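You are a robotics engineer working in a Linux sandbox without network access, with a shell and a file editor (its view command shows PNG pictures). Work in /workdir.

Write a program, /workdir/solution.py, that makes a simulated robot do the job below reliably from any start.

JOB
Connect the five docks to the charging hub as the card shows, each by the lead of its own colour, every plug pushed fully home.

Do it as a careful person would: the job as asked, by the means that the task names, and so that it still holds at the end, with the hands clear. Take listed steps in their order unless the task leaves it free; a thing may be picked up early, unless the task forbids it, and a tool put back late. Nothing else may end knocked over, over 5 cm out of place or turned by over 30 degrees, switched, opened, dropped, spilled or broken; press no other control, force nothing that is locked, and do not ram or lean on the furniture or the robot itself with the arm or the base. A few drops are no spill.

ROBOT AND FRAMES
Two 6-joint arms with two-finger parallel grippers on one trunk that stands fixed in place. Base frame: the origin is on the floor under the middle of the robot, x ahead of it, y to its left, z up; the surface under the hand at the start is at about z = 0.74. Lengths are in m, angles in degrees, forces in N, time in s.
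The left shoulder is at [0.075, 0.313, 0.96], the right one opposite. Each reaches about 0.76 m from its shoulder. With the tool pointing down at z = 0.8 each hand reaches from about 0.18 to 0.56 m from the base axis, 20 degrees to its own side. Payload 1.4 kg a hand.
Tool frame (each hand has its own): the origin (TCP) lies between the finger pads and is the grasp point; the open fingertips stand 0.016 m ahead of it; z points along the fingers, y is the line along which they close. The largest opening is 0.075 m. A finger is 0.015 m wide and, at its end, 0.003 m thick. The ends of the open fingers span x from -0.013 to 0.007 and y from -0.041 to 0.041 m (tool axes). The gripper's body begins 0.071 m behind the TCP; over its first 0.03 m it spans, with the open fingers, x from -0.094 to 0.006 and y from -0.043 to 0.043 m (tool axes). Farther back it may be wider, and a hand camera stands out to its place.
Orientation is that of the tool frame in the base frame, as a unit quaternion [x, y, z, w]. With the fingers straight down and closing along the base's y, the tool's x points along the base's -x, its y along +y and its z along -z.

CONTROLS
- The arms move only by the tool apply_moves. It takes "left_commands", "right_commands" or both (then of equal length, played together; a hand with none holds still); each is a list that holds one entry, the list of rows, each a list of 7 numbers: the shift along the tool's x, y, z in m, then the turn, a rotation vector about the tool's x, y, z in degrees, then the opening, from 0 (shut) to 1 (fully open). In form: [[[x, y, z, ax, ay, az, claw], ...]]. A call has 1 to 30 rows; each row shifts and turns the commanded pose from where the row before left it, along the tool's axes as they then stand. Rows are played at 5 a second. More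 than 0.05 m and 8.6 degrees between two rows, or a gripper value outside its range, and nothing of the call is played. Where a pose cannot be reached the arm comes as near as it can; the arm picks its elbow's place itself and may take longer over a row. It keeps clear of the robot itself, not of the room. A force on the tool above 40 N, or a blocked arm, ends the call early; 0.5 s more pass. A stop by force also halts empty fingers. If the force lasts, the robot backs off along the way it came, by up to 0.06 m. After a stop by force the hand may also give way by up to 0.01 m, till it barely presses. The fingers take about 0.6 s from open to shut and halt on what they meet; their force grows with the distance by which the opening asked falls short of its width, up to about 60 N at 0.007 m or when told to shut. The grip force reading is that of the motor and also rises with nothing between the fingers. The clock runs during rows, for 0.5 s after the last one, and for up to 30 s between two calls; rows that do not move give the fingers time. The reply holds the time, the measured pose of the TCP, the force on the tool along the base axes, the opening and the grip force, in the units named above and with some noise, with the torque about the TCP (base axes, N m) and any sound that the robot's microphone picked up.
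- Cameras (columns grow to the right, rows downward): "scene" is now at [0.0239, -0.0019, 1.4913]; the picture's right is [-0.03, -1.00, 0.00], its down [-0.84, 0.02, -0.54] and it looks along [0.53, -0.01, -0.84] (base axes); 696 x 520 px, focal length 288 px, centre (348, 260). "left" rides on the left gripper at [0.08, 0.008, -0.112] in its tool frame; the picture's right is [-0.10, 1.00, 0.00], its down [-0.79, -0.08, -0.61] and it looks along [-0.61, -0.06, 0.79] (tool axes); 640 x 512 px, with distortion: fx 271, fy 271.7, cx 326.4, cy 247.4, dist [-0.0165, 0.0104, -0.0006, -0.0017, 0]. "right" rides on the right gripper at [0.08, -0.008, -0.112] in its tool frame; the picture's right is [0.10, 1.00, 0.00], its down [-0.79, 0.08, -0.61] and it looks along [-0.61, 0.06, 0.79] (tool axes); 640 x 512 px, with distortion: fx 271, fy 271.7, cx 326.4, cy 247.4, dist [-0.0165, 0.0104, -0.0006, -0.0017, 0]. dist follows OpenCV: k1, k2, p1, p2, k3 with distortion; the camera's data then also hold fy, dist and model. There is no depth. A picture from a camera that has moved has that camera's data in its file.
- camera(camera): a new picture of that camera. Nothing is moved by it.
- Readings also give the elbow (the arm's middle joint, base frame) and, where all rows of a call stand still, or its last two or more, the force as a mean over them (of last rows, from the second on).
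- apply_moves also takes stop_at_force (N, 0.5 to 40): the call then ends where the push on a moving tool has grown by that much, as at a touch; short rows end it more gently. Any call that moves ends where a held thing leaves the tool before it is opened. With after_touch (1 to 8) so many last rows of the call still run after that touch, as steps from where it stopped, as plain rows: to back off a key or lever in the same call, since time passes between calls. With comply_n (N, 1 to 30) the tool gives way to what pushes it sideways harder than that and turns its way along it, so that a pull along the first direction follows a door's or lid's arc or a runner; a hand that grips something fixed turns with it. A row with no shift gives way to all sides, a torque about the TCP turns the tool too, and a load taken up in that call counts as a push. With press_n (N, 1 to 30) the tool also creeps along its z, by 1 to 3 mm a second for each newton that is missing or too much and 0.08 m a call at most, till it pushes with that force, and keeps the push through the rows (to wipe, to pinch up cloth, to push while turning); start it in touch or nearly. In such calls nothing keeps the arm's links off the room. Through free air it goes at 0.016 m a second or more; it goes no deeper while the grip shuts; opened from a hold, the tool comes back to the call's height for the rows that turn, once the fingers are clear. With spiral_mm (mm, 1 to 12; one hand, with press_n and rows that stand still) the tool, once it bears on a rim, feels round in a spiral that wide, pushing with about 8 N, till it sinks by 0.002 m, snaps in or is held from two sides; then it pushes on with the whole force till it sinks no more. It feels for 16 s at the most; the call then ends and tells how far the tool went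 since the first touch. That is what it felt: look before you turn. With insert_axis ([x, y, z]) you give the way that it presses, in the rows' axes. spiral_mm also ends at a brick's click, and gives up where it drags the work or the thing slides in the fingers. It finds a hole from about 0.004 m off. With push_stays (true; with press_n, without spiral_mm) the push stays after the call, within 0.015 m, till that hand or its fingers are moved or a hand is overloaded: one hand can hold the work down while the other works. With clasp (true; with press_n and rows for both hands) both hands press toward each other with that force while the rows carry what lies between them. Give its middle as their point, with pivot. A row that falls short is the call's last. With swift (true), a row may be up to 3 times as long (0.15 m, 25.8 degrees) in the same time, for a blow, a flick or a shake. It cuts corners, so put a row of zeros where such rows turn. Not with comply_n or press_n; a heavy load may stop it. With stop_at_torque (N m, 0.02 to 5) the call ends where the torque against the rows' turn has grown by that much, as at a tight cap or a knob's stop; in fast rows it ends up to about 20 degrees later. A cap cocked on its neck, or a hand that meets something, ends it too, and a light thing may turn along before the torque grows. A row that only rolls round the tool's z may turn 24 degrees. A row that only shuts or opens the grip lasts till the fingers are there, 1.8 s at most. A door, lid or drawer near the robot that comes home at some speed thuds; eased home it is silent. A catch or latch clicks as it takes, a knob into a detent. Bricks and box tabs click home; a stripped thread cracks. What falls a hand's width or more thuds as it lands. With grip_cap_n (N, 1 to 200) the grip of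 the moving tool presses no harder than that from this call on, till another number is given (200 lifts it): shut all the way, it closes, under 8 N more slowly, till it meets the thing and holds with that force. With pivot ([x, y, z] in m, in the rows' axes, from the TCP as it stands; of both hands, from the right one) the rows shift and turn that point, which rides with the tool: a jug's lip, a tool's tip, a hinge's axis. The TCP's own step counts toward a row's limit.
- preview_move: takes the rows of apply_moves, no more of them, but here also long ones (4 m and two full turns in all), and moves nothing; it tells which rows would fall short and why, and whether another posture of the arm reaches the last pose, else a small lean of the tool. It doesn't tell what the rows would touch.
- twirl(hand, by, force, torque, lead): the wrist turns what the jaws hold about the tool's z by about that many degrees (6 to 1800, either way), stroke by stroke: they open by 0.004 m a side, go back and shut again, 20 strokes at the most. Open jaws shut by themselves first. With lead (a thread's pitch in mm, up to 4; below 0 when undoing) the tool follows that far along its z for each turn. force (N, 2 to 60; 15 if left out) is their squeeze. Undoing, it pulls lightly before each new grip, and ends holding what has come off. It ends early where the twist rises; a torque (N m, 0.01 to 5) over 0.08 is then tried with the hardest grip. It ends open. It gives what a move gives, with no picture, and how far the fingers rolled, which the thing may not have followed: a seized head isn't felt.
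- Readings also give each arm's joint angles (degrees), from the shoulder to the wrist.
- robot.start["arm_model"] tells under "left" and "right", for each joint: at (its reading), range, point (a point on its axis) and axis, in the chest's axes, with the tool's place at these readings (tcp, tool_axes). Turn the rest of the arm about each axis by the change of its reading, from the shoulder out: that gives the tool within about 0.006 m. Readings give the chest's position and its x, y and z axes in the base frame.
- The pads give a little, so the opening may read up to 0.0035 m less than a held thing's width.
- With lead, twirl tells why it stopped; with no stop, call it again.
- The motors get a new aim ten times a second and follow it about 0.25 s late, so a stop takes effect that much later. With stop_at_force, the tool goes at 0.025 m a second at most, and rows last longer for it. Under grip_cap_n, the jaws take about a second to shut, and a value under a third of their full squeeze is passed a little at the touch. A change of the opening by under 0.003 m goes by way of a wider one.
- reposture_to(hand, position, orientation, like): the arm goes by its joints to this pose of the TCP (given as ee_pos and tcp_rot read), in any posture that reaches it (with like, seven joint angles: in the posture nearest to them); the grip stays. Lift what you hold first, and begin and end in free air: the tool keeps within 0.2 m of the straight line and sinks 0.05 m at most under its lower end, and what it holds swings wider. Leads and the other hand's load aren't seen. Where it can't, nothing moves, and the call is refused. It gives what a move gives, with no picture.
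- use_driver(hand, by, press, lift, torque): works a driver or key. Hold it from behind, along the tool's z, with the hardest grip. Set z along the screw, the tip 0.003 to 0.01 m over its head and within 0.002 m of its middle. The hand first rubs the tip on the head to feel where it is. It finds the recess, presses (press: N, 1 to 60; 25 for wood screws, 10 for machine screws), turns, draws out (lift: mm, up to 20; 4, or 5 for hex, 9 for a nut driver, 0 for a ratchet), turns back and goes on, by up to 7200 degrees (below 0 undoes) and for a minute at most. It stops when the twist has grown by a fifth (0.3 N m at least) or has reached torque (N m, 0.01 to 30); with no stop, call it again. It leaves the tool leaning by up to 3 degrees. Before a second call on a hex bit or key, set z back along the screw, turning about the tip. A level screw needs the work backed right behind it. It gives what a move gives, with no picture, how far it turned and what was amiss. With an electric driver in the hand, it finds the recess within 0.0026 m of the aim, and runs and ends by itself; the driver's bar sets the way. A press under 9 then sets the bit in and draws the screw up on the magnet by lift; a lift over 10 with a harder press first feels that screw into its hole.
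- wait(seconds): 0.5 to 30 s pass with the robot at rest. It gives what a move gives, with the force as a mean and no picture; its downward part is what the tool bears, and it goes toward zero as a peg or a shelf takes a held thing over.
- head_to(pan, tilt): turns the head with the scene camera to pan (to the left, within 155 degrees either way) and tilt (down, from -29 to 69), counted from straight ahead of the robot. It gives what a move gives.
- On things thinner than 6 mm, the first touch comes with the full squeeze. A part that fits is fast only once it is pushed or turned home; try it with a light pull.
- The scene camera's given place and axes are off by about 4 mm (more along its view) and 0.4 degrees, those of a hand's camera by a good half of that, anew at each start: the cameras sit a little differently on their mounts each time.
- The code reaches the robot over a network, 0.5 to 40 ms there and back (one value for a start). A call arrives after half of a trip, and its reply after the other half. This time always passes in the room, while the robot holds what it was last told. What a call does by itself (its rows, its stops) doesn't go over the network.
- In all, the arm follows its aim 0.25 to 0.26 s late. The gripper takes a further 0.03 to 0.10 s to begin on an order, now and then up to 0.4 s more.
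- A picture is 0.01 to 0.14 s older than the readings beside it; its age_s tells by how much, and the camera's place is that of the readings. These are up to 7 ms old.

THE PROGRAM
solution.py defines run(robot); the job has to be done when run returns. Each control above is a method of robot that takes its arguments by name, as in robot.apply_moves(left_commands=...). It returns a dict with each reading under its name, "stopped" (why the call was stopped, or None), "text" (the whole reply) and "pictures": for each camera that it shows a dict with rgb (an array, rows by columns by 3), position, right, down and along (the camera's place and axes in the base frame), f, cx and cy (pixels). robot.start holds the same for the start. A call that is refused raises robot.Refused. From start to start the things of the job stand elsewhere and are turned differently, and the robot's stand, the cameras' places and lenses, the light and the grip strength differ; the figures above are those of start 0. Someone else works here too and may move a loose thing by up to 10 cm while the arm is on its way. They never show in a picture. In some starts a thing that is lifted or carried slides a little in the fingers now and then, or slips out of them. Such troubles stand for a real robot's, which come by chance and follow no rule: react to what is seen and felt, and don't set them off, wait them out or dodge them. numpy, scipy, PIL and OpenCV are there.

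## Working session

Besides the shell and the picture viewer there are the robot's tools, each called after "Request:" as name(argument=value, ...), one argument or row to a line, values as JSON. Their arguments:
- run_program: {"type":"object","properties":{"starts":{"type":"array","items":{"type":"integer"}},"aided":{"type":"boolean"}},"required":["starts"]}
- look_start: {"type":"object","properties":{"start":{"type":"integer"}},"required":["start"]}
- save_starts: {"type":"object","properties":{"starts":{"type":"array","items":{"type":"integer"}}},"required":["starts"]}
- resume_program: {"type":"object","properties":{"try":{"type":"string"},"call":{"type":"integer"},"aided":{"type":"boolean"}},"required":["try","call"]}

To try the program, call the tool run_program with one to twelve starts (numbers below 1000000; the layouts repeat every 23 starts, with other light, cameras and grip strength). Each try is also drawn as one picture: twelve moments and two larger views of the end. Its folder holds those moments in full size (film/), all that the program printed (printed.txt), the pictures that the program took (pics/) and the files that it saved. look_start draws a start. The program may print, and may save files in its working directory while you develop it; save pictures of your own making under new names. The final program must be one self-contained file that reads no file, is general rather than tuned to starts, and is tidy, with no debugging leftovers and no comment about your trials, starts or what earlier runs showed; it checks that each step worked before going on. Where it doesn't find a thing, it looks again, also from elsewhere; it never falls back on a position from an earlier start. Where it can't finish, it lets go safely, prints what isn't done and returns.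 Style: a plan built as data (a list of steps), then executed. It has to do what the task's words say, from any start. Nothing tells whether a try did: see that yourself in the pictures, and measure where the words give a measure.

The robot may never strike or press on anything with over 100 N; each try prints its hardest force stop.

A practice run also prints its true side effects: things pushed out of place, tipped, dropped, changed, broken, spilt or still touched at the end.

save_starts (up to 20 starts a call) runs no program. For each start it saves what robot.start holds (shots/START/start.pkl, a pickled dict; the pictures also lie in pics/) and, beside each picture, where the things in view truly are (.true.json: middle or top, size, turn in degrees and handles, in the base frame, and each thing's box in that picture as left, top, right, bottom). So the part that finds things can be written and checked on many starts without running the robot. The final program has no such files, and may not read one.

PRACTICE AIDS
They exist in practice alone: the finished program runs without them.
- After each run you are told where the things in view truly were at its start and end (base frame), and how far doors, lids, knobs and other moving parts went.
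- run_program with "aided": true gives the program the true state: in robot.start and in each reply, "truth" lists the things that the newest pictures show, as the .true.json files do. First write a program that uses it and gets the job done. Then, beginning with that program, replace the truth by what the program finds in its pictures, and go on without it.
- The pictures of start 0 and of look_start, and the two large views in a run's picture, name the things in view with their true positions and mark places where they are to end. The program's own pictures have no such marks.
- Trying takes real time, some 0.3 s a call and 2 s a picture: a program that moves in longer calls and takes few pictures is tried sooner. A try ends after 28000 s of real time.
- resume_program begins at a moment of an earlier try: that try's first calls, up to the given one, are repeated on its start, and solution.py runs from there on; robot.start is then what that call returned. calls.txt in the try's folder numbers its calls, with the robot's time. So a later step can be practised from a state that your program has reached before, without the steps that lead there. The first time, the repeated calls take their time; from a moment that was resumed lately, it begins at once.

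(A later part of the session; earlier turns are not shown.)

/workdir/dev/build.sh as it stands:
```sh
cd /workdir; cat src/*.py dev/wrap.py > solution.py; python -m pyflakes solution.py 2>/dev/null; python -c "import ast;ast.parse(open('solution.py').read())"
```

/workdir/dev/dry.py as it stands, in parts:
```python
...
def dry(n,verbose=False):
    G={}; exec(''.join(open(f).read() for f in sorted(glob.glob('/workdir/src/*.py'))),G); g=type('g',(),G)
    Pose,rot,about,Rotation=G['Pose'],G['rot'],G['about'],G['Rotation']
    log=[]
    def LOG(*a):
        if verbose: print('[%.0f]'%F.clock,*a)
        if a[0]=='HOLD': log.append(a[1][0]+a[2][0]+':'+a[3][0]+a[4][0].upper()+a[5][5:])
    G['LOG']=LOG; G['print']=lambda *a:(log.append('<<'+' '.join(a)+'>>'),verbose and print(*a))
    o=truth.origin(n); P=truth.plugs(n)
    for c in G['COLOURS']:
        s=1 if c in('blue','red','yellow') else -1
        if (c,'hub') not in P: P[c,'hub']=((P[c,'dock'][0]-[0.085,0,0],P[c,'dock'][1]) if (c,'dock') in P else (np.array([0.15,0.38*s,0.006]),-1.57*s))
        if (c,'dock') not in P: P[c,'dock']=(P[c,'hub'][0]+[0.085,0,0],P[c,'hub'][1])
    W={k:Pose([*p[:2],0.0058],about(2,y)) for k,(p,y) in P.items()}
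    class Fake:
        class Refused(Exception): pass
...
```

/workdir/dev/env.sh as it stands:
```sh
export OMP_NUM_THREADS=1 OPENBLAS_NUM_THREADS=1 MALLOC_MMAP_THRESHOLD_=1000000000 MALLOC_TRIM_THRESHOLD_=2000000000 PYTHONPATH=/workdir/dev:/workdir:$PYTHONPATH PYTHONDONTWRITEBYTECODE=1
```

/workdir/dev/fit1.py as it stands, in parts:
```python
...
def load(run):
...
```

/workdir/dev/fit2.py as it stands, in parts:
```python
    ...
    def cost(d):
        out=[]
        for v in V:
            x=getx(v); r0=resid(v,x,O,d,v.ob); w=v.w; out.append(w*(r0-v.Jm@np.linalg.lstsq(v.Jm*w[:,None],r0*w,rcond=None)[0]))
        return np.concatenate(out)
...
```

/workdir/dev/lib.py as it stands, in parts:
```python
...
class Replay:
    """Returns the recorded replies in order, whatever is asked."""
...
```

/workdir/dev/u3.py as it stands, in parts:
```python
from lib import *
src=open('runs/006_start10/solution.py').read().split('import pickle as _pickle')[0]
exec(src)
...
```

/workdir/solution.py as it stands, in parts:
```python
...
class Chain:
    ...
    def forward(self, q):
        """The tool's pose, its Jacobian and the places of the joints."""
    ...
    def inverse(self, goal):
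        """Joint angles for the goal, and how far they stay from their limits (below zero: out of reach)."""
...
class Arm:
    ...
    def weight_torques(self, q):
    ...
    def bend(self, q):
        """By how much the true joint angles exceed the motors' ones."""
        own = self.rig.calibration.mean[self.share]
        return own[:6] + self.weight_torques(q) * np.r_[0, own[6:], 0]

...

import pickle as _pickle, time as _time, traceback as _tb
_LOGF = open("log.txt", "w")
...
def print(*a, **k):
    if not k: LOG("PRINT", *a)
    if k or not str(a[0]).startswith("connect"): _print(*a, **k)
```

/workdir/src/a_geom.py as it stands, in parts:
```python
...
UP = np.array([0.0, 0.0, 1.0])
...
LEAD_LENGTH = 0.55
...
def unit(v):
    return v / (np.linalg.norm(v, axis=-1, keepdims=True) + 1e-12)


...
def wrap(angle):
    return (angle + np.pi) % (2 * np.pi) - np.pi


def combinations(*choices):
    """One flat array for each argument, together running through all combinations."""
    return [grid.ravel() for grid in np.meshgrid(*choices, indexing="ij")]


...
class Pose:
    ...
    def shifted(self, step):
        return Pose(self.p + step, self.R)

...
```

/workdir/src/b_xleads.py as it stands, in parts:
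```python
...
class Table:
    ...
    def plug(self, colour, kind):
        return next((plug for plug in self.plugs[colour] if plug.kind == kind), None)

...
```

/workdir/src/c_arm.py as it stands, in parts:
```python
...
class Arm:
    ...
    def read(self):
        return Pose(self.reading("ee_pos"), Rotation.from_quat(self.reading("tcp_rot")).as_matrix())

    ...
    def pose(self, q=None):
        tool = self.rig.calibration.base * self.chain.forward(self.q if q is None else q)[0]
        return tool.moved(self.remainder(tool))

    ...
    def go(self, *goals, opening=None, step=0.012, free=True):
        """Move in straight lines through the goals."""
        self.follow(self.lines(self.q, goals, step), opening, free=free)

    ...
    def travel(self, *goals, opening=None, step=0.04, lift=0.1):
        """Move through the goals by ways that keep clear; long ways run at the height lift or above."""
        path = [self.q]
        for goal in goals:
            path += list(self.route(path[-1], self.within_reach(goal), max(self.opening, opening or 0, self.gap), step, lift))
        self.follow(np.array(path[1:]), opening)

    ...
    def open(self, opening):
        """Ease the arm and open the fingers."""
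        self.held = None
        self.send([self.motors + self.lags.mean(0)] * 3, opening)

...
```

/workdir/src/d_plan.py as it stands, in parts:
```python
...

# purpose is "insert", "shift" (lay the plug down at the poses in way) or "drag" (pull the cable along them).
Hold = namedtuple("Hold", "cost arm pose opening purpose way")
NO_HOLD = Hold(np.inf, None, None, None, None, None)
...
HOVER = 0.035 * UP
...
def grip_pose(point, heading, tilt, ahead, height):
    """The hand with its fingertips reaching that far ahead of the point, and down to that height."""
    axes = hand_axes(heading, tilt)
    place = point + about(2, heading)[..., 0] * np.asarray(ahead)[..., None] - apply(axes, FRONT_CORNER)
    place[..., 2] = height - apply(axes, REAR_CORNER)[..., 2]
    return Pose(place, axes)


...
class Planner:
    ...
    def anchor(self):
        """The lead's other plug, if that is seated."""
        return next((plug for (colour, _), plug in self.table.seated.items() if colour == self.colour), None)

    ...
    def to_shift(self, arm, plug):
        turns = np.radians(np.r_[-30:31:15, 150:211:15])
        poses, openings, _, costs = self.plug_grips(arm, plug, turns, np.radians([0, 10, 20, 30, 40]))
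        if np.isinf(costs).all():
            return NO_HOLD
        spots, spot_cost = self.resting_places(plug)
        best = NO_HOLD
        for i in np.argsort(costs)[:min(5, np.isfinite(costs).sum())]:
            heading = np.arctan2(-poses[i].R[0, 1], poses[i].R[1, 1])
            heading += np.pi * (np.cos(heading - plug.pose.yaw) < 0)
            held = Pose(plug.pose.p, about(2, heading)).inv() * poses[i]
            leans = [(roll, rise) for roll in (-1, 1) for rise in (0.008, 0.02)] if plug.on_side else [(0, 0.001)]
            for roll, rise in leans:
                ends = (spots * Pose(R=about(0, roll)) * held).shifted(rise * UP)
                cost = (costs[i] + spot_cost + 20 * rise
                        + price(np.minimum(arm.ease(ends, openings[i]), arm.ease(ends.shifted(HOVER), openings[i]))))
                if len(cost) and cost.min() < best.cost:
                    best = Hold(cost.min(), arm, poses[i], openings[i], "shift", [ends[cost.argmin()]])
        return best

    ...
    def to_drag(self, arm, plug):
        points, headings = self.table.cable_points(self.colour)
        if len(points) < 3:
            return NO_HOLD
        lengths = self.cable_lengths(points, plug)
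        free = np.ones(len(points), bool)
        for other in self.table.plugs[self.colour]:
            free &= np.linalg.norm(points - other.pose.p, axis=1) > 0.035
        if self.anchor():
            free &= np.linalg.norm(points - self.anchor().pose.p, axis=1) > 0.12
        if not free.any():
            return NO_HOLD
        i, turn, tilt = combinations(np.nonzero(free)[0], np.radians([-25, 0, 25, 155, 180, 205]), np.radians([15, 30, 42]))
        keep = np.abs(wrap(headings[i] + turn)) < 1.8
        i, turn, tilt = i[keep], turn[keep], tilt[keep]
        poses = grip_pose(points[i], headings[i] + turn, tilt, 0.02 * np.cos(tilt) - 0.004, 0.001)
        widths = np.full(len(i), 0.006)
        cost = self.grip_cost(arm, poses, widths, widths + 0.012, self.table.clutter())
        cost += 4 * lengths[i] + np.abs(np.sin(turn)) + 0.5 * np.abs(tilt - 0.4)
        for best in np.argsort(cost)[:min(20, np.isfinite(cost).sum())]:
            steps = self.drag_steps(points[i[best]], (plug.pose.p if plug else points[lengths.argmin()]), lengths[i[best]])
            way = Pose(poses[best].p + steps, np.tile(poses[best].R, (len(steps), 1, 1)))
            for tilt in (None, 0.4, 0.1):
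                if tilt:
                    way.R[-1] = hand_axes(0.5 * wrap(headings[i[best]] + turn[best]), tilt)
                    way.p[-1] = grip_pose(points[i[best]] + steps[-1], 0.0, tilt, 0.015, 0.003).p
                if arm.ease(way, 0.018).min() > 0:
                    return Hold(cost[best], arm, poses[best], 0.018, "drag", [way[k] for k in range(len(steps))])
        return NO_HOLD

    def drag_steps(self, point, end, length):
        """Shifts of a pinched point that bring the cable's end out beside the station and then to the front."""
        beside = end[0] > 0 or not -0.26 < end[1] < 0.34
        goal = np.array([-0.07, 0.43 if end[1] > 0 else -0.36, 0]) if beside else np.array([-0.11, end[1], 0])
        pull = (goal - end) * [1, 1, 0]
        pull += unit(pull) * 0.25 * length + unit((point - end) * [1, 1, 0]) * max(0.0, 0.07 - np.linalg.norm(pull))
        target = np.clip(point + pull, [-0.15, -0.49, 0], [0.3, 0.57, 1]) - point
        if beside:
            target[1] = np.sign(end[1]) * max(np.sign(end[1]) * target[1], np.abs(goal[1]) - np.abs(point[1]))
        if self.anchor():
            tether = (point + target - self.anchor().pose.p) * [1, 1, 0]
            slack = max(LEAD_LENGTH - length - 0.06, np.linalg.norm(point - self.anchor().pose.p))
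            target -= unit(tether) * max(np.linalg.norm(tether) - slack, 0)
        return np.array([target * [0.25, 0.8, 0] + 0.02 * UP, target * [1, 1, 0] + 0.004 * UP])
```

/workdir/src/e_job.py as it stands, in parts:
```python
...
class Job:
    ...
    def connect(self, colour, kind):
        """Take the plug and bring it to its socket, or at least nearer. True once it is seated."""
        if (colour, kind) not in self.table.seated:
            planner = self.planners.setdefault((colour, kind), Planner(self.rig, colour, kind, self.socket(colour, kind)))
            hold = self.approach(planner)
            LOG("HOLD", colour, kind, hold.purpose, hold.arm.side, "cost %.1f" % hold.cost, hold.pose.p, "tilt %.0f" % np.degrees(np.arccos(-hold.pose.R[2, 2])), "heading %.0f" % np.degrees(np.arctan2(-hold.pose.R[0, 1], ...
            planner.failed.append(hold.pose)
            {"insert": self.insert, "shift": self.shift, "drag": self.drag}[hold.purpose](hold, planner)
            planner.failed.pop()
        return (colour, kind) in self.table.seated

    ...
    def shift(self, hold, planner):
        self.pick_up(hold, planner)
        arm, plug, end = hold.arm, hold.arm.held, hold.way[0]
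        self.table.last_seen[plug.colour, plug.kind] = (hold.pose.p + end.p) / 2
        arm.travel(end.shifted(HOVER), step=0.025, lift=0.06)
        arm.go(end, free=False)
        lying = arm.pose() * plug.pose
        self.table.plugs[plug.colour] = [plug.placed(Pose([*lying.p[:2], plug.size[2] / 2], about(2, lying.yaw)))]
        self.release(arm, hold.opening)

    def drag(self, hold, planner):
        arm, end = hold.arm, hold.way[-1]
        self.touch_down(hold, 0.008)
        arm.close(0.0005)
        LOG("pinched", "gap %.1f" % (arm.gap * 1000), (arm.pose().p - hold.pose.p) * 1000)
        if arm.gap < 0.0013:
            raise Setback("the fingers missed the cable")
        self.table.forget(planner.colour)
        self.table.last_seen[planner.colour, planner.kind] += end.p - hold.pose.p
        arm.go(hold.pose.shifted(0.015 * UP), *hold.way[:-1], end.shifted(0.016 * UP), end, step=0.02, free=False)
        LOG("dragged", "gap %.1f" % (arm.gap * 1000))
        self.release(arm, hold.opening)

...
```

```bash
cd /workdir; . dev/env.sh; cat > dev/sub.py <<'E'
def sub(path, pairs):
    path='/workdir/'+path; s=open(path).read()
    for a,b in pairs:
        assert s.count(a)==1,(path,a,s.count(a))
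        s=s.replace(a,b)
    open(path,'w').write(s)
def between(path,a,b,new):
    path='/workdir/'+path; s=open(path).read(); i=s.index(a); j=s.index(b,i) if b else len(s)
    open(path,'w').write(s[:i]+new+s[j:])
E
python - <<'E'
from sub import *
between('src/d_plan.py','        for best in np.argsort(cost)[:min(20',None,'''        for best in np.argsort(cost)[:min(20, np.isfinite(cost).sum())]:
            target = self.drag_target(points[i[best]], plug.pose.p if plug else points[lengths.argmin()], lengths[i[best]])
            share, lean = combinations((1, 0.7, 0.4), (tilt[best], 0.4, 0.1))
            ends = grip_pose(target, share * wrap(headings[i[best]] + turn[best]), lean, 0.02 * np.cos(lean) - 0.004, 0.005)
            ease = np.minimum(arm.ease(ends, 0.018), arm.ease(ends.shifted(HOVER), 0.018))
            if ease.max() > 0:
                return Hold(cost[best], arm, poses[best], 0.018, "drag", ends[np.minimum(ease, 0.5).argmax()])
        return NO_HOLD

    def drag_target(self, point, end, length):
        """Where to pull a pinched point so that the cable's end comes to lie well before the station."""
        beside = end[0] > -0.02 or not -0.26 < end[1] < 0.34
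        goal = np.array([-0.07, 0.43 if end[1] > 0 else -0.36, 0]) if beside else np.array([-0.11, end[1], 0])
        pull = (goal - end) * [1, 1, 0]
        pull += unit(pull) * 0.25 * length + unit((point - end) * [1, 1, 0]) * max(0.0, 0.07 - np.linalg.norm(pull))
        target = np.clip(point + pull, [-0.14, -0.49, 0], [0.3, 0.57, 0])
        if beside:
            target[1] = np.sign(end[1]) * max(np.sign(end[1]) * target[1], abs(goal[1]))
        if self.anchor():
            tether = (target - self.anchor().pose.p) * [1, 1, 0]
            slack = max(LEAD_LENGTH - length - 0.06, np.linalg.norm(point - self.anchor().pose.p))
            target -= unit(tether) * max(np.linalg.norm(tether) - slack, 0)
        return target
''')
sub('src/d_plan.py',[
('# purpose is "insert", "shift" (lay the plug down at the poses in way) or "drag" (pull the cable along them).\nHold = namedtuple("Hold", "cost arm pose opening purpose way")',
 '# The purpose is to "insert" the plug, to "shift" it or to "drag" it by its cable; the last two let go at the pose end.\nHold = namedtuple("Hold", "cost arm pose opening purpose end")'),
('"shift", [ends[cost.argmin()]])','"shift", ends[cost.argmin()])')])
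sub('src/e_job.py',[
('[w.p for w in hold.way or []]','hold.end and hold.end.p'),
('hold.arm.held, hold.way[0]','hold.arm.held, hold.end'),
('arm, end = hold.arm, hold.way[-1]','arm, end = hold.arm, hold.end'),
('self.table.last_seen[planner.colour, planner.kind] += end.p - hold.pose.p','self.table.last_seen[planner.colour, planner.kind] = (hold.pose.p + 3 * end.p) / 4'),
('''        arm.go(hold.pose.shifted(0.015 * UP), *hold.way[:-1], end.shifted(0.016 * UP), end, step=0.02, free=False)
''','''        arm.travel(end.shifted(0.015 * UP), step=0.02, lift=0.04)
        arm.go(end, free=False)
'''),
])
s=open('/workdir/dev/dry.py').read()
s=s.replace("(log.append('<<'+' '.join(a)+'>>'),","(('<<'+' '.join(a)+'>>') in log or log.append('<<'+' '.join(a)+'>>'),")
open('/workdir/dev/dry.py','w').write(s)
E
timeout 570 python dev/dry.py | sed 's/<<Not connected: nothing>>/OK/'
```

```text
0 y-0.02 t435+5 c160 yh:iL0.0 yd:iL0.3 bh:iL0.2 bd:iL2.5 rh:dL4.5 rh:iL0.3 rd:dL4.7 rd:iL0.6 gh:iR1.9 gd:iR2.0 oh:iR0.8 od:dR4.0 od:iR1.8 OK
1 y-0.07 t406+4 c151 yh:iL0.1 yd:iL0.3 bh:iL0.0 bd:iL1.4 rh:iL1.4 rd:dL3.7 rd:iL0.3 gh:iR1.4 gd:iR1.5 oh:iR1.2 od:dR3.9 od:iR1.0 OK
2 y-0.12 t594+8 c232 yh:sL3.0 yh:iR0.0 yd:iL0.3 bh:iL0.5 bd:iL1.4 rh:dL4.4 rh:iL0.4 rd:dL4.9 rd:dL4.7 rd:dL4.4 rd:dL4.1 rd:dL4.4 rd:iL0.7 gh:iR2.5 gd:iR2.4 oh:dR3.7 oh:sR2.9 oh:iR0.0 od:dR4.0 od:sR3.6 od:iR0.8 OK
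3 y-0.07 t411+3 c151 yh:iL0.1 yd:iL0.3 bh:iL1.1 bd:iL1.4 rh:dL4.0 rh:iL1.7 rd:dL4.4 rd:iL2.3 gh:iR0.0 gd:iR0.4 oh:iR0.2 od:iR1.5 OK
4 y-0.07 t420+3 c158 bh:iL0.0 bd:iL0.3 yh:iL0.1 yd:iL0.5 rh:dL4.4 rh:iL0.0 rd:dL4.2 rd:iL0.3 gh:iR1.6 gd:iR1.7 oh:iR0.1 od:dR3.8 od:iR1.2 OK
5 y-0.07 t416+5 c153 yh:iL0.1 yd:iL0.6 bh:iL1.4 bd:iL1.8 rh:iL2.5 rd:dL4.0 rd:iL1.0 gh:sR2.9 gh:iR0.0 gd:iR2.9 oh:iR0.1 od:iR2.2 OK
6 y-0.07 t386+2 c141 yh:iL0.1 yd:iL0.3 bh:iL0.0 bd:iL0.5 rh:iL0.7 rd:dL3.7 rd:iL0.3 gh:iR0.0 gd:iR0.9 oh:iR0.0 od:iR0.3 OK
7 y-0.07 t384+2 c140 yh:iL0.1 yd:iL0.3 bh:iL0.0 bd:iL0.3 rh:iL0.8 rd:dL4.1 rd:iL1.7 gh:iR1.7 gd:iR2.0 oh:iR0.9 od:iR1.2 OK
8 y-0.07 t488+5 c187 bh:iL0.0 bd:iL0.3 yh:iL0.1 yd:iL0.3 rh:iL2.7 rd:dL3.8 rd:iL0.3 gh:iR0.0 gd:iR0.4 oh:dR4.6 oh:iR0.0 od:dR4.9 od:dR4.8 od:dR4.4 od:dR4.0 od:iR0.5 OK
9 y-0.12 t405+3 c150 yh:iL1.5 yd:iL0.4 bh:iL0.0 bd:iL0.5 rh:iL0.5 rd:dL3.7 rd:iL0.3 gh:iR0.0 gd:iR0.8 oh:iR1.5 od:dR3.7 od:iR1.7 OK
10 y-0.07 t481+5 c187 bh:iL0.0 bd:iL0.5 yh:iL0.1 yd:iL0.3 rh:dL4.4 rh:iL1.0 rd:dL3.9 rd:iL1.6 gh:sR2.9 gh:iR0.0 gd:sR3.6 gd:iR0.3 oh:iR2.0 od:dR4.1 od:sR3.5 od:iR0.7 OK
11 y-0.12 t441+4 c170 yh:iL0.8 yd:iL0.3 bh:iL0.0 bd:iL0.3 rh:iL1.2 rd:dL3.9 rd:iL0.3 gh:sR3.0 gh:iR0.0 gd:sR3.1 gd:iR0.5 oh:iR1.4 od:dR3.8 od:iR2.3 OK
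12 y-0.12 t385+2 c142 yh:iL0.8 yd:iL0.3 bh:iL0.0 bd:iL0.4 rh:iL0.0 rd:iL1.0 gh:iR0.0 gd:iR0.8 oh:iR1.1 od:dR3.8 od:iR1.8 OK
13 y-0.07 t410+3 c151 bh:iL0.0 bd:iL0.7 yh:iL1.5 yd:iL1.7 rh:dL4.1 rh:iL2.0 rd:dL4.2 rd:iL2.7 gh:iR0.0 gd:iR0.3 oh:iR0.3 od:iR1.9 OK
14 y-0.07 t430+4 c160 bh:iL0.0 bd:iL0.3 yh:iL0.1 yd:iL0.6 rh:iL3.3 rd:dL4.4 rd:iL1.0 gh:iR0.0 gd:iR0.3 oh:dR4.4 oh:iR1.2 od:dR3.9 od:iR1.7 OK
15 y-0.02 t429+4 c159 yh:iL0.3 yd:iL0.8 bh:iL0.8 bd:iL1.2 rh:dL4.4 rh:iL1.8 rd:dL4.4 rd:iL2.3 gh:iR0.0 gd:iR1.0 oh:iR2.7 od:dR3.8 od:iR1.8 OK
16 y-0.07 t389+3 c142 yh:iL0.1 yd:iL0.9 bh:iL0.7 bd:iL1.4 rh:iL0.8 rd:dL3.7 rd:iL0.3 gh:iR0.0 gd:iR0.4 oh:iR0.4 od:iR2.5 OK
17 y-0.12 t406+3 c150 bh:iL0.0 bd:iL0.3 yh:iL2.0 yd:iL0.5 rh:dL4.0 rh:iL2.0 rd:dL4.2 rd:iL3.0 gh:iR1.4 gd:iR2.0 oh:iR0.3 od:iR2.0 OK
18 y-0.17 t490+6 c187 yh:sL3.0 yh:iR0.0 yd:iL2.9 bh:iL0.6 bd:iL0.4 rh:iL1.6 rd:dL3.8 rd:iL0.3 gh:iR0.7 gd:iR1.4 oh:dR3.8 oh:sR3.0 oh:iR0.0 od:dR4.0 od:sR3.7 od:iR0.7 OK
19 y-0.07 t408+4 c151 yh:iL1.5 yd:iL1.6 bh:iL1.4 bd:iL2.0 rh:dL4.2 rh:iL2.0 rd:dL4.0 rd:iL2.7 gh:iR0.0 gd:iR0.9 oh:iR0.0 od:iR2.6 OK
20 y+0.03 t490+7 c189 yh:iL0.6 yd:iL1.0 bh:iL0.9 bd:iL1.3 rh:iL2.1 rd:dL3.8 rd:iL2.3 gh:iR0.0 gd:iR0.5 oh:dR4.4 oh:iR1.4 od:dR4.9 od:dR4.6 od:dR4.5 od:dR4.2 <<connect orange dock: no grip on it was found>> <<Not connected: the orange dock plug>>
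21 y-0.07 t409+4 c150 yh:iL2.1 yd:iL2.0 bh:iL0.7 bd:iL1.4 rh:iL3.1 rd:dL3.8 rd:iL1.7 gh:iR1.7 gd:iR1.8 oh:iR1.8 od:dR4.2 od:iR2.3 OK
22 y+0.03 t488+4 c186 yh:iL0.7 yd:iL1.1 bh:iL1.7 bd:iL2.0 rh:dL5.0 rh:iL1.1 rd:dL5.2 rd:dL5.0 rd:dL4.8 rd:dL4.2 rd:dL5.0 rd:iL2.0 gh:iR0.0 gd:iR1.1 oh:iR0.0 od:iR0.3 OK
```

```bash
cd /workdir; . dev/env.sh; sh dev/build.sh
```

```text
(no output)
```

Request:
run_program(
  starts=[117,122,125,127],
)

```text
start 117: the program ran to its end; ended at 800 s after 438 calls; force stops 0; side effects: none; picture: runs/011_start117/film.png
truly, at the start (base frame, m): blue charging lead middle [0.551, 0.352, 0.742]; blue hub plug middle [0.506, 0.249, 0.746], turned 178.0 degrees; blue dock plug middle [0.59, 0.248, 0.746], turned 178.0 degrees; red charging lead middle [0.754, 0.26, 0.742]; red hub plug middle [0.704, 0.16, 0.746], turned 176.0 degrees; yellow charging lead middle [0.415, 0.387, 0.742]; yellow hub plug middle [0.385, 0.279, 0.746], turned -174.0 degrees; yellow dock plug middle [0.468, 0.289, 0.746], turned -174.0 degrees; green charging lead middle [0.461, -0.502, 0.742]; green hub plug middle [0.385, -0.418, 0.746], turned 20.0 degrees; green dock plug middle [0.464, -0.39, 0.746], turned 20.0 degrees; orange charging lead middle [0.662, -0.578, 0.742]; orange hub plug middle [0.583, -0.498, 0.746], turned 23.0 degrees; orange dock plug middle [0.661, -0.467, 0.746], turned 23.0 degrees; cordless flashlight middle [0.609, -0.262, 0.854], turned -90.0 degrees; cordless milk whisk middle [0.609, 0.022, 0.872], turned -90.0 degrees
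truly, at the end (base frame, m): blue charging lead middle [0.391, 0.048, 0.747]; blue hub plug middle [0.52, -0.088, 0.77], turned -91.0 degrees; blue dock plug middle [0.446, 0.187, 0.746], turned -71.0 degrees; red charging lead middle [0.697, 0.252, 0.745]; red hub plug middle [0.683, 0.162, 0.746], turned -151.0 degrees; red dock plug middle [0.785, 0.16, 0.746], turned -160.0 degrees; yellow charging lead middle [0.416, -0.069, 0.748]; yellow hub plug middle [0.52, -0.152, 0.77], turned -90.0 degrees; yellow dock plug middle [0.521, 0.022, 0.77], turned -90.0 degrees; green charging lead middle [0.419, -0.255, 0.748]; green hub plug middle [0.52, -0.184, 0.77], turned -90.0 degrees; green dock plug middle [0.521, -0.342, 0.77], turned -90.0 degrees; orange charging lead middle [0.486, -0.309, 0.747]; orange hub plug middle [0.52, -0.12, 0.77], turned -89.0 degrees; orange dock plug middle [0.652, -0.459, 0.746], turned -103.0 degrees; cordless wine opener middle [0.609, -0.342, 0.875], turned -90.0 degrees
CAPPED

start 122: the program ran to its end; ended at 682 s after 395 calls; force stops 2, the hardest at 40 N; side effects: none; picture: runs/011_start122/film.png
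truly, at the start (base frame, m): blue charging lead middle [0.429, 0.458, 0.742]; blue hub plug middle [0.447, 0.347, 0.746], turned -149.0 degrees; blue dock plug middle [0.518, 0.391, 0.746], turned -149.0 degrees; red charging lead middle [0.616, 0.41, 0.742]; red hub plug middle [0.56, 0.313, 0.746], turned 172.0 degrees; red dock plug middle [0.643, 0.303, 0.746], turned 172.0 degrees; yellow charging lead middle [0.327, 0.327, 0.742]; yellow hub plug middle [0.313, 0.215, 0.746], turned -165.0 degrees; yellow dock plug middle [0.394, 0.237, 0.746], turned -165.0 degrees; green charging lead middle [0.412, -0.435, 0.743]; green hub plug middle [0.343, -0.315, 0.746], turned 24.0 degrees; green dock plug middle [0.42, -0.281, 0.746], turned 24.0 degrees; orange charging lead middle [0.511, -0.494, 0.742]; orange hub plug middle [0.461, -0.393, 0.746], turned 4.0 degrees; orange dock plug middle [0.545, -0.388, 0.746], turned 5.0 degrees; cordless flashlight middle [0.559, -0.212, 0.854], turned -90.0 degrees
truly, at the end (base frame, m): blue charging lead middle [0.387, 0.095, 0.75]; blue hub plug middle [0.47, -0.038, 0.77], turned -91.0 degrees; blue dock plug middle [0.469, 0.231, 0.77], turned -88.0 degrees; red charging lead middle [0.356, 0.109, 0.752]; red hub plug middle [0.47, -0.006, 0.771], turned -92.0 degrees; red dock plug middle [0.469, 0.152, 0.771], turned -90.0 degrees; yellow charging lead middle [0.367, -0.018, 0.748]; yellow hub plug middle [0.47, -0.102, 0.77], turned -90.0 degrees; yellow dock plug middle [0.471, 0.072, 0.77], turned -91.0 degrees; green charging lead middle [0.32, -0.222, 0.742]; green hub plug middle [0.47, -0.134, 0.77], turned -89.0 degrees; green dock plug middle [0.47, -0.292, 0.77], turned -90.0 degrees; orange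 charging lead middle [0.365, -0.143, 0.75]; orange hub plug middle [0.47, -0.07, 0.77], turned -90.0 degrees; orange dock plug middle [0.469, -0.212, 0.77], turned -90.0 degrees; cordless wine opener middle [0.559, -0.292, 0.875], turned -90.0 degrees
Not connected: nothing

start 125: the program ran to its end; ended at 801 s after 446 calls; force stops 0; side effects: orange charge lead b is still touched; picture: runs/011_start125/film.png
truly, at the start (base frame, m): blue charging lead middle [0.434, 0.321, 0.744]; blue hub plug middle [0.363, 0.21, 0.746], turned -174.0 degrees; blue dock plug middle [0.446, 0.22, 0.746], turned -174.0 degrees; red charging lead middle [0.699, 0.454, 0.742]; red hub plug middle [0.642, 0.357, 0.746], turned 172.0 degrees; red dock plug middle [0.726, 0.346, 0.746], turned 172.0 degrees; yellow charging lead middle [0.38, 0.403, 0.742]; yellow hub plug middle [0.357, 0.293, 0.746], turned -170.0 degrees; yellow dock plug middle [0.44, 0.308, 0.746], turned -170.0 degrees; green charging lead middle [0.483, -0.504, 0.742]; green hub plug middle [0.39, -0.441, 0.746], turned 34.0 degrees; green dock plug middle [0.46, -0.394, 0.746], turned 34.0 degrees; orange charging lead middle [0.601, -0.487, 0.742]; orange hub plug middle [0.522, -0.408, 0.746], turned 23.0 degrees; orange dock plug middle [0.599, -0.376, 0.746], turned 23.0 degrees; cordless wine opener middle [0.559, -0.292, 0.875], turned -90.0 degrees
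truly, at the end (base frame, m): blue charging lead middle [0.378, 0.15, 0.749]; blue hub plug middle [0.47, -0.038, 0.77], turned -91.0 degrees; blue dock plug middle [0.469, 0.231, 0.77], turned -88.0 degrees; red charging lead middle [0.702, 0.455, 0.742]; red hub plug middle [0.643, 0.362, 0.746], turned 170.0 degrees; red dock plug middle [0.726, 0.346, 0.746], turned 172.0 degrees; yellow charging lead middle [0.326, 0.0, 0.73]; yellow hub plug middle [0.47, -0.102, 0.77], turned -90.0 degrees; yellow dock plug middle [0.471, 0.072, 0.77], turned -90.0 degrees; green charging lead middle [0.37, -0.209, 0.748]; green hub plug middle [0.47, -0.134, 0.77], turned -90.0 degrees; green dock plug middle [0.471, -0.292, 0.77], turned -90.0 degrees; orange charging lead middle [0.359, -0.158, 0.751]; orange hub plug middle [0.47, -0.071, 0.77], turned -87.0 degrees; orange dock plug middle [0.456, -0.212, 0.769], turned -91.0 degrees; cordless flashlight middle [0.559, -0.212, 0.854], turned -90.0 degrees
CAPPED

start 127: the program ran to its end; ended at 505 s after 279 calls; force stops 0; side effects: none; picture: runs/011_start127/film.png
truly, at the start (base frame, m): blue charging lead middle [0.505, 0.371, 0.743]; blue hub plug middle [0.454, 0.272, 0.746], turned 174.0 degrees; blue dock plug middle [0.538, 0.265, 0.746], turned 176.0 degrees; red charging lead middle [0.552, 0.376, 0.742]; red hub plug middle [0.5, 0.277, 0.746], turned 174.0 degrees; red dock plug middle [0.583, 0.27, 0.746], turned 174.0 degrees; yellow charging lead middle [0.361, 0.286, 0.742]; yellow hub plug middle [0.345, 0.175, 0.746], turned -166.0 degrees; yellow dock plug middle [0.427, 0.195, 0.746], turned -166.0 degrees; green charging lead middle [0.377, -0.509, 0.742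]; green hub plug middle [0.372, -0.397, 0.746], turned -20.0 degrees; green dock plug middle [0.451, -0.425, 0.746], turned -20.0 degrees; orange charging lead middle [0.587, -0.533, 0.742]; orange hub plug middle [0.553, -0.426, 0.746], turned -4.0 degrees; orange dock plug middle [0.636, -0.433, 0.746], turned -4.0 degrees; cordless flashlight middle [0.559, -0.262, 0.854], turned -90.0 degrees
truly, at the end (base frame, m): blue charging lead middle [0.375, 0.051, 0.749]; blue hub plug middle [0.47, -0.088, 0.77], turned -90.0 degrees; blue dock plug middle [0.469, 0.182, 0.77], turned -90.0 degrees; red charging lead middle [0.368, 0.071, 0.752]; red hub plug middle [0.47, -0.056, 0.77], turned -90.0 degrees; red dock plug middle [0.469, 0.102, 0.77], turned -90.0 degrees; yellow charging lead middle [0.366, -0.065, 0.747]; yellow hub plug middle [0.47, -0.151, 0.77], turned -92.0 degrees; yellow dock plug middle [0.471, 0.022, 0.77], turned -90.0 degrees; green charging lead middle [0.379, -0.243, 0.748]; green hub plug middle [0.47, -0.185, 0.77], turned -89.0 degrees; green dock plug middle [0.471, -0.342, 0.77], turned -90.0 degrees; orange charging lead middle [0.354, -0.236, 0.751]; orange hub plug middle [0.47, -0.12, 0.77], turned -90.0 degrees; orange dock plug middle [0.469, -0.262, 0.77], turned -90.0 degrees; cordless wine opener middle [0.559, -0.342, 0.875], turned -90.0 degrees
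Not connected: nothing
```

```bash
cd /workdir; cat > dev/brief.sh <<'E'
# brief.sh START [pattern]
f=$(ls -d /workdir/runs/*_start$1 | tail -1)/log.txt
grep -vE "\] fix " $f | sed -e 's/  */ /g' -e 's/\[ /[/g' -e 's/ \]/]/g' -E -e 's/([0-9]\.[0-9])[0-9]{3}\b([] ])/\1\2/g' | cut -c1-${W:-150}
E
sed -i 's/ -E -e .*| cut/ | cut/' dev/brief.sh; sh dev/brief.sh 127 | sed -E '/HOLD/!s/([0-9]\.[0-9])[0-9]{2,3}/\1/g' | head -150
```

```text
[9 18] seen 4 oh94(72,-310,z6,a86) od92(155,-316,z6,a85)
[11 22] seen 3 oh94(72,-310,z6,a86) od92(155,-316,z6,a85) gh75(-109,-281,z6,a72) gd53(-32,-313,z6,a73)
[17 36] seen 1 bd93(58,388,z6,a-94) rd93(103,393,z5,a-96) rh92(20,401,z5,a-96) oh94(72,-310,z6,a86) od92(155,-316,z6,a85) gh75(-109,-281,z6,a72) gd53(
[19 40] seen 0 bh92(-26,397,z6,a-95) bd93(58,388,z6,a-94) rh92(20,403,z6,a-95) rd93(103,393,z5,a-96) yd91(-54,320,z6,a-75) yh88(-136,299,z5,a-75) oh94
[21 48] hover insert yd94(-55,320,z6,a-75) yh92(-136,299,z5,a-76) [-2.6 -1.1 -0.5]
[21 48] HOLD yellow hub insert left cost 0.9 [-0.1391 0.3113 0.0178] tilt 40 heading -76 None
[22 51] down [-0.0 -1.6 0.1]
[24 54] took gap 16.9 [0.6 -1.3 -0.56] height 0.5 plug z 5.3
[26 55] held 0 fit 0.70 [-0.8 -0.1 0.] [-0.2 -0.7 -0.1] front 9.5 rear z -5.7 | free 0.72 [-1. -0.1 0.1]
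[28 60] held 0 fit 0.76 [-0.8 0.1 0.] [0. -1.3 0.3] front 10.4 rear z -5.7 | free 0.76 [-0.7 0.1 0.]
[30 63] front [-4.5 -0.9 -2.6]
[31 64] front [-2.5 2.4 -4.2]
[32 66] front [0.5 -1.5 2.8]
[34 70] push 7 [3.1 -0.8 8.1] tongue 9.5
[36 72] held 0 fit 0.75 [-0.1 -0. 0.] [0.1 -0.1 0.] front 10.5 rear z -5.7 | free 0.75 [-0.2 -0. 0.1]
[38 74] front [-0.5 -2.3 2.1]
[39 76] front [0.9 0.8 -2.2]
[40 78] front [-0.5 -3.1 2.7]
[42 81] push 7 [4.7 2.2 5.8] tongue 9.5
[44 83] held 0 fit 0.75 [-0. 0. 0.] [0.1 0.2 -0.] front 10.6 rear z -5.7 | free 0.75 [-0.3 0. 0.1]
[46 85] front [-1.4 -1.4 1.2]
[47 87] front [0.8 -0.5 -0.2]
[48 89] push 7 [3. 0.2 10.6] tongue 9.5
[50 91] held 0 fit 0.75 [-0. -0. 0.] [0. -0.1 -0.] front 10.6 rear z -5.7 | free 0.75 [-0.3 -0. 0.1]
[52 93] front [-3.1 -0.9 1.6]
[53 94] front [-1.3 1.1 -0.3]
[54 96] push 7 [5.5 1.2 4.2] tongue 9.5
[55 99] heard: snap
[55 99] push 16.0 [6.2 -2.2 0.] tongue 9.5
[55 99] SEATED yellow hub
[59 105] seen 0 bh92(-26,396,z5,a-95) bd93(58,388,z6,a-94) rh92(19,402,z5,a-95) rd93(103,393,z5,a-96) yd81(-53,309,z6,a35) oh94(72,-310,z6,a86) od92(1
[61 111] hover insert yd90(-54,309,z6,a35) [-1.3 -0.1 -0.5]
[61 111] HOLD yellow dock insert left cost 0.3 [-0.0638 0.3015 0.0184] tilt 30 heading 35 None
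[62 113] down [-0.1 -0.2 1.2]
[64 116] took gap 13.0 [0.0 -0.6 -1.0] height -0.1 plug z 6.1
[66 117] held 0 fit 0.77 [-0.4 0.1 0.2] [0.2 1.2 0.4] front 7.0 rear z -6.2 | free 0.74 [-1. 0.1 0.5]
[68 123] held 0 fit 0.98 [-0.2 -0. 0.1] [-0. 0.1 0.] front 7.1 rear z -6.3 | free 0.98 [-0.3 -0. 0.1]
[70 126] front [-2.7 -0.8 -0.9]
[71 127] front [-1.4 0.6 -0.6]
[72 129] push 7 [3.8 1.1 4.4] tongue 10.5
[73 132] heard: snap
[73 132] push 16.0 [6.8 -2.3 -0.3] tongue 10.5
[73 132] SEATED yellow dock
[77 141] hover insert bh92(-24,398,z5,a-96) bd93(58,389,z4,a-94) [-2.2 -0.5 -1.7]
[77 141] HOLD blue hub insert left cost 0.1 [-0.0232 0.4093 0.0185] tilt 25 heading -96 None
[78 144] down [0.7 1.3 0.1]
[80 147] took gap 16.7 [0.2 0.2 -2.7] height -1.7 plug z 5.0
[82 148] held 0 fit 0.68 [-0.6 -0. -0.2] [-0.1 -0.4 0.1] front 7.4 rear z -5.5 | free 0.68 [0.5 0. -0.9]
[84 155] held 0 fit 0.85 [-0.3 -0.1 0.6] [-0.1 -1.8 -0.1] front 7.7 rear z -5.8 | free 0.88 [-0.8 -0.1 0.9]
[86 157] front [-3.3 -0.1 0.4]
[87 159] push 7 [4.8 -0.6 4.6] tongue 9.5
[88 162] push 16.0 [-2.4 4.5 -16.8] tongue 9.5
[89 165] push 22.0 [-0.9 2.3 -10.7] tongue 9.5
[90 169] push 27.0 [-1.7 2.6 -6.2] tongue 9.5
[92 171] held 0 fit 0.88 [-0.2 -0. 0.2] [-0.1 -0.2 -0.] front 7.9 rear z -5.9 | free 0.88 [-0.4 0. 0.3]
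[94 173] front [-2.2 -0.8 1.9]
[95 175] front [-0.2 1.4 -2.2]
[96 176] front [-0.7 -0.3 -0.4]
[97 178] push 7 [4.4 -2.8 6.7] tongue 9.5
[99 180] held 0 fit 0.81 [-0.1 -0. 0.] [-0. 0.3 0.] front 8.0 rear z -6.0 | free 0.78 [-0.3 -0. 0.2]
[101 182] front [0.9 -2.1 2.4]
[102 184] front [-2.1 -0.9 -1.4]
[103 186] front [-1.8 -0.6 -1.7]
[105 189] push 7 [6.1 2.5 2.7] tongue 9.5
[106 192] heard: snap
[106 192] push 16.0 [7.3 -1.7 -0.5] tongue 9.5
[106 192] SEATED blue hub
[110 200] seen 1 bd90(64,375,z6,a-33) rd93(102,392,z5,a-96) rh92(8,356,z6,a-52) oh94(72,-310,z6,a86) od92(155,-316,z6,a85) gh75(-109,-281,z6,a72) gd53
[112 206] hover insert bd90(64,375,z5,a-32) [0.8 -0.3 2.6]
[112 206] HOLD blue dock insert left cost 1.6 [0.0527 0.3824 0.0178] tilt 40 heading -32 None
[113 208] down [-0.1 2.2 -1.7]
[115 211] took gap 12.8 [0.1 -1.3 -1.3] height -0.3 plug z 5.5
[117 212] held 0 fit 0.88 [-0.7 0.2 -0.] [0. 0.8 0.2] front 8.4 rear z -5.9 | free 0.87 [-0.9 0.1 0.1]
[119 216] held 0 fit 0.00 [0. 0. 0.] [0. 0. 0.] front 8.4 rear z -5.9 | free 0.00 [0. 0. 0.]
[119 216] PRINT connect blue dock: it is not seen in the fingers
[124 224] seen 0 bd92(-80,298,z6,a-26) rh88(-125,295,z6,a-69) rd93(102,392,z5,a-96) oh94(72,-310,z6,a86) od92(155,-316,z6,a85) gh75(-109,-281,z6,a72) 
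[126 229] hover insert bd92(-79,298,z5,a-26) [1.4 -0.4 -1.5]
[126 229] HOLD blue dock insert left cost 0.3 [-0.0905 0.3033 0.0184] tilt 30 heading -26 None
[127 233] down [0.3 1.1 -0.7]
[129 235] took gap 12.9 [-0.0 0.2 -1.4] height -0.4 plug z 5.3
[131 236] held 0 fit 0.79 [-0.7 0.1 -0.] [0.2 0.9 0.1] front 7.4 rear z -5.9 | free 0.79 [-0.8 0.1 0.1]
[133 239] held 2 fit 0.92 [1.2 -0.2 -0.4] [-0.1 -0.7 -0.] front 6.3 rear z -5.4 | free 0.90 [0.4 -0.1 -0.2]
[135 241] front [-2.8 -0.0 -1.4]
[136 243] front [0.2 1.2 0.0]
[137 244] front [-1.1 1.4 0.4]
[139 248] push 7 [2.4 0.1 3.8] tongue 6.5
[140 251] push 16.0 [0.8 -1.6 0.] tongue 6.5
[141 254] heard: snap
[141 254] push 22.0 [5.3 -2.2 -0.4] tongue 6.5
[141 254] SEATED blue dock
[145 260] hover insert rh71(-104,270,z5,a-92) rd93(102,392,z5,a-96) [-2.1 -1.1 -1.16]
[147 264] hover insert rh84(-105,271,z6,a-89) rd93(102,392,z5,a-96) [-0.5 2.0 -1.2]
[147 264] HOLD red hub insert left cost 0.2 [-0.1052 0.2821 0.0185] tilt 25 heading -89 None
[148 266] down [0.7 2.0 -0.3]
[150 269] took gap 16.7 [0.2 -0.6 -1.7] height -0.8 plug z 5.5
[152 270] held 0 fit 0.63 [-2.9 -0.1 0.8] [-0.1 2. 0.1] front 10.4 rear z -6.9 | free 0.71 [-2.1 -0. 1.5]
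[154 275] held 1 fit 0.66 [-2. 0. 1.1] [-0.1 -0.3 -0.2] front 12.4 rear z -8.0 | free 0.78 [-1.7 0.1 2.2]
[156 277] front [-2.2 0.0 -0.24]
[157 279] push 7 [2.3 -0.6 3.7] tongue 9.5
[158 282] push 16.0 [-1.9 1.5 -6.3] tongue 9.5
[159 285] push 22.0 [-2. 2.7 -8.3] tongue 9.5
[160 289] push 27.0 [-1.5 3.1 -7.1] tongue 9.5
[162 291] held 2 fit 0.63 [1.8 0. 0.5] [-0.2 3.8 -0.] front 10.5 rear z -9.0 | free 0.70 [-0.9 0.2 1.9]
[164 293] front [-3.3 -0.8 -1.3]
[165 295] front [-1.9 -1.5 -2.2]
[166 296] front [0.1 -1.0 1.2]
[168 300] push 7 [5.1 1.4 6.1] tongue 9.5
[170 302] held 0 fit 0.82 [-0.9 -0.1 0.1] [0. 2.5 -0.2] front 11.4 rear z -9.3 | free 0.85 [-1.5 -0. 0.4]
[172 304] front [-3.0 -1.1 1.0]
[173 306] front [-1.8 -0.7 0.1]
[174 308] push 7 [2.9 1. 3.2] tongue 9.5
[175 310] heard: snap
[175 310] push 16.0 [7.4 -0.2 -1.8] tongue 9.5
[175 310] SEATED red hub
[179 318] seen 1 rd82(92,386,z6,a-20) oh94(72,-310,z6,a86) od92(155,-316,z6,a85) gh75(-109,-281,z6,a72) gd53(-32,-313,z6,a73)
[181 321] hover insert rd89(93,387,z5,a-18) [1.9 -5.7 2.5]
[181 321] HOLD red dock insert left cost 1.4 [0.081 0.3908 0.0184] tilt 30 heading -18 None
[182 325] down [0.3 1.0 -0.8]
[184 328] took gap 13.0 [1.5 -0.1 -1.8] height -0.9 plug z 5.4
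[186 329] held 0 fit 0.80 [2.1 0.1 0.3] [0.1 0.8 -0.1] front 6.4 rear z -6.3 | free 0.81 [1.6 0. 0.6]
[188 335] held 0 fit 0.92 [0.6 -0.3 -0.2] [-0.2 -0.4 0.] front 5.8 rear z -6.0 | free 0.96 [1. -0.3 -0.4]
[190 338] front [-2.0 -0.1 -1.2]
[191 340] front [-0.3 -0.6 -0.6]
[192 341] push 7 [2.5 1.3 2.4] tongue 6.5
[193 344] push 16.0 [1.6 0. -0.3] tongue 6.5
[194 348] heard: snap
[194 348] push 22.0 [4.1 -1.7 -0.5] tongue 6.5
[194 348] SEATED red dock
[199 359] hover insert gd93(-29,-310,z6,a71) gh92(-108,-281,z6,a71) [0.9 3.5 -1.0]
[199 359] HOLD green hub insert right cost 0.1 [-0.112 -0.292 0.0185] tilt 25 heading 71 None
[200 362] down [-1.1 1.0 0.1]
[202 365] took gap 16.9 [-1.2 1.3 -0.1] height 0.9 plug z 5.8
[204 366] held 0 fit 0.80 [-2.9 -0. 0.1] [-0.2 -0.3 0.] front 10.8 rear z -5.9 | free 0.81 [-3.1 -0. 0.2]
[206 371] held 0 fit 0.68 [-0.7 -0. 0.3] [-0.5 1.7 -0.1] front 11.4 rear z -6.3 | free 0.74 [-1. 0. 0.5]
[208 373] front [-2.3 2.5 0.3]
[209 375] front [-0.8 -2.4 -0.1]
[210 377] front [0.0 0.0 0.6]
[211 379] push 7 [3. -0.8 2.2] tongue 9.5
[212 382] heard: snap
[212 382] push 16.0 [7. 1. -0.4] tongue 9.5
[212 382] SEATED green hub
[216 388] seen 3 oh94(72,-310,z6,a86) od92(155,-316,z6,a85) gd66(-35,-303,z6,a7)
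[218 391] hover insert gd92(-30,-302,z5,a10) [-3.5 1.2 -3.8]
[218 391] HOLD green dock insert right cost 0.4 [-0.0416 -0.3039 0.0184] tilt 30 heading 10 None
[219 394] down [2.6 3.0 1.0]
[220 396] down [1.3 -0.7 -0.0]
[222 399] took gap 13.0 [3.2 0.3 -1.3] height -0.4 plug z 4.8
[224 400] held 0 fit 0.70 [-0.8 0. 0.] [-0.1 1. 0.2] front 11.2 rear z -5.9 | free 0.71 [-1.2 0. 0.1]
[226 402] held 0 fit 0.61 [-0. 0.1 0.1] [-0.1 0.1 -0.1] front 11.2 rear z -6.0 | free 0.56 [-0.7 0. 0.4]
[228 405] front [-2.4 -1.4 -0.7]
```

View /workdir/runs/011_start127/film.png

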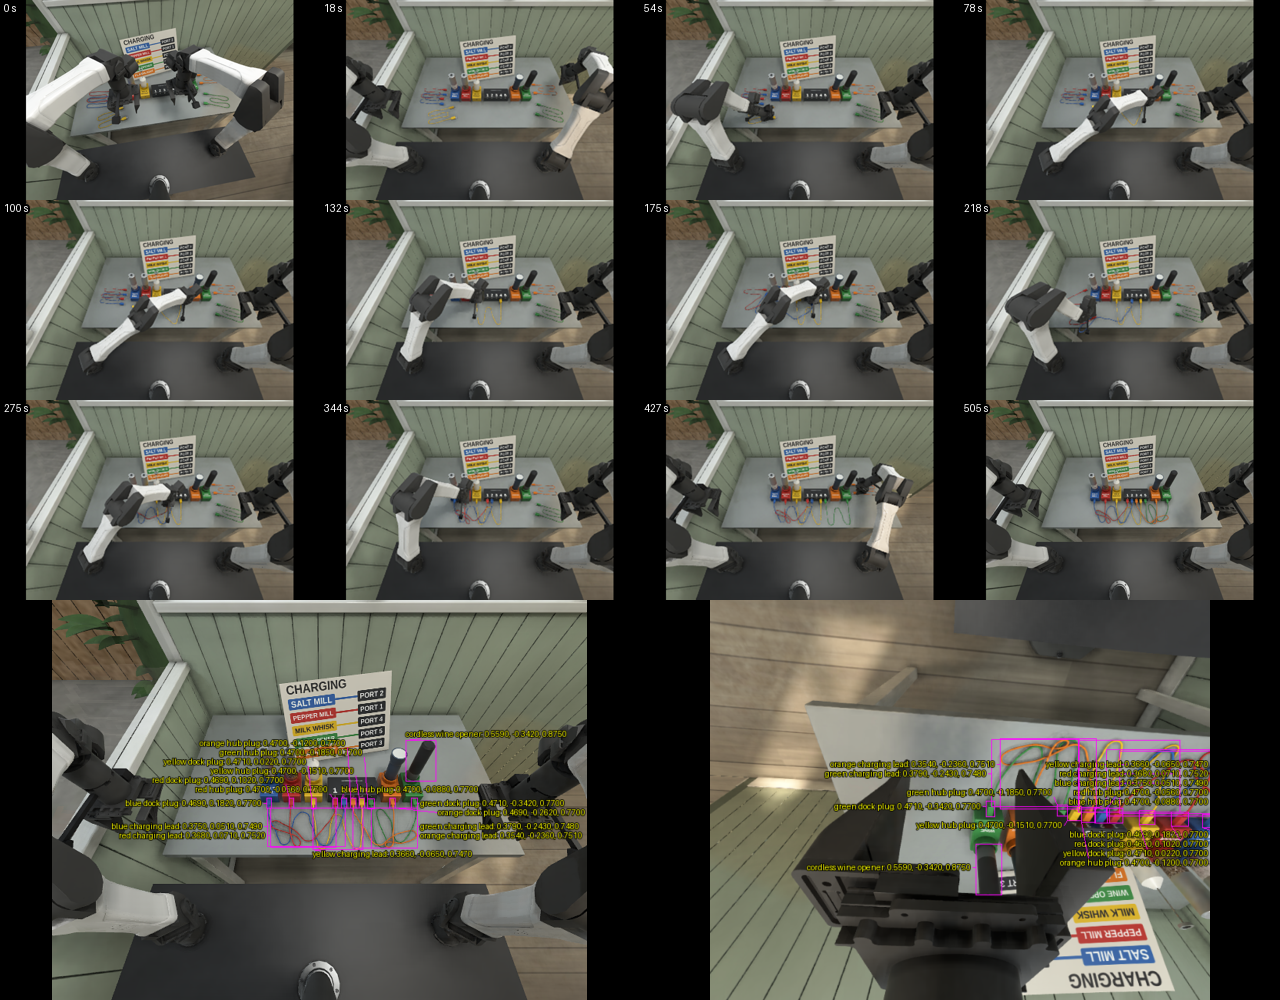

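```bash
cd /workdir; . dev/env.sh; cat > dev/rep.py <<'E'
# replay a run with its own solution.py; hooks given by the importing script
from lib import *
def replay(start,hook,upto=None,src=None):
    run=sorted(glob.glob('/workdir/runs/*_start%s'%start))[-1]
    G={}; exec(open(src or run+'/solution.py').read().split('import pickle as _pickle')[0],G); G['LOG']=lambda *a:None; G['print']=lambda *a:None
    R=Replay(run,upto); G['R']=R; hook(G,R)
    try: G['run'](R)
    except Replay.End: pass
    return G
E
cat > dev/fol.py <<'E'
from rep import *
import sys
OUT=[]
def hook(G,R):
    fol=G['Arm'].follow; snd=G['Arm'].send
    def send(self,motors,opening=None):
        self.sent=np.array(motors); return snd(self,motors,opening)
    def follow(self,path,opening=None,torques=0.0,free=True):
        m0=self.motors; l0=self.lags.copy(); a0=self.chain.inverse(self.aim)[0]; motors=path-self.bend(path)
        fol(self,path,opening,torques,free)
        OUT.append(dict(call=R.i,side=self.side,m0=m0,a0=a0,target=motors,aims=self.sent,m1=self.motors,lags=l0,free=free,caller=sys._getframe(2).f_code.co_name,w=self.weight_torques(path),torques=torques,tool=(self.pose().p),jac=self.chain.forward(path[-1])[1]))
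    G['Arm'].follow=follow; G['Arm'].send=send
for s in sys.argv[1:]:
    OUT=[]; replay(s,hook); pickle.dump(OUT,open(f'/workdir/dev/fol{s}.pkl','wb')); print(s,len(OUT))
E
time python dev/fol.py 127 122 125 117; python - <<'E'
from lib import *
np.set_printoptions(precision=2,floatmode='fixed',sign=' ')
for o in pickle.load(open('/workdir/dev/fol127.pkl','rb')):
    if o['caller']=='line_up' and o['call']<110:
        d=np.degrees
        print(o['call'],'net',d(o['target'][-1]-o['m0']),'last',d(o['target'][-1]-o['target'][-3]),'lead',d(o['aims'][-1]-o['target'][-1]),'play',d(o['aims'][-1]-o['m1']),'err',d(o['m1']-o['target'][-1]))
E
```

```text
Traceback (most recent call last):
  File "/workdir/dev/fol.py", line 14, in <module>
    OUT=[]; replay(s,hook); pickle.dump(OUT,open(f'/workdir/dev/fol{s}.pkl','wb')); print(s,len(OUT))
            ~~~~~~^^^^^^^^
  File "/workdir/dev/rep.py", line 7, in replay
    try: G['run'](R)
         ~~~~~~~~^^^
  File "<string>", line 1770, in run
  File "<string>", line 1412, in carry_out
  File "<string>", line 1417, in attempt
  File "<string>", line 1479, in look_over
AttributeError: 'Table' object has no attribute 'show'

real	0m22.133s
user	0m6.724s
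sys	0m6.313s
Traceback (most recent call last):
  File "<stdin>", line 3, in <module>
FileNotFoundError: [Errno 2] No such file or directory: '/workdir/dev/fol127.pkl'
```

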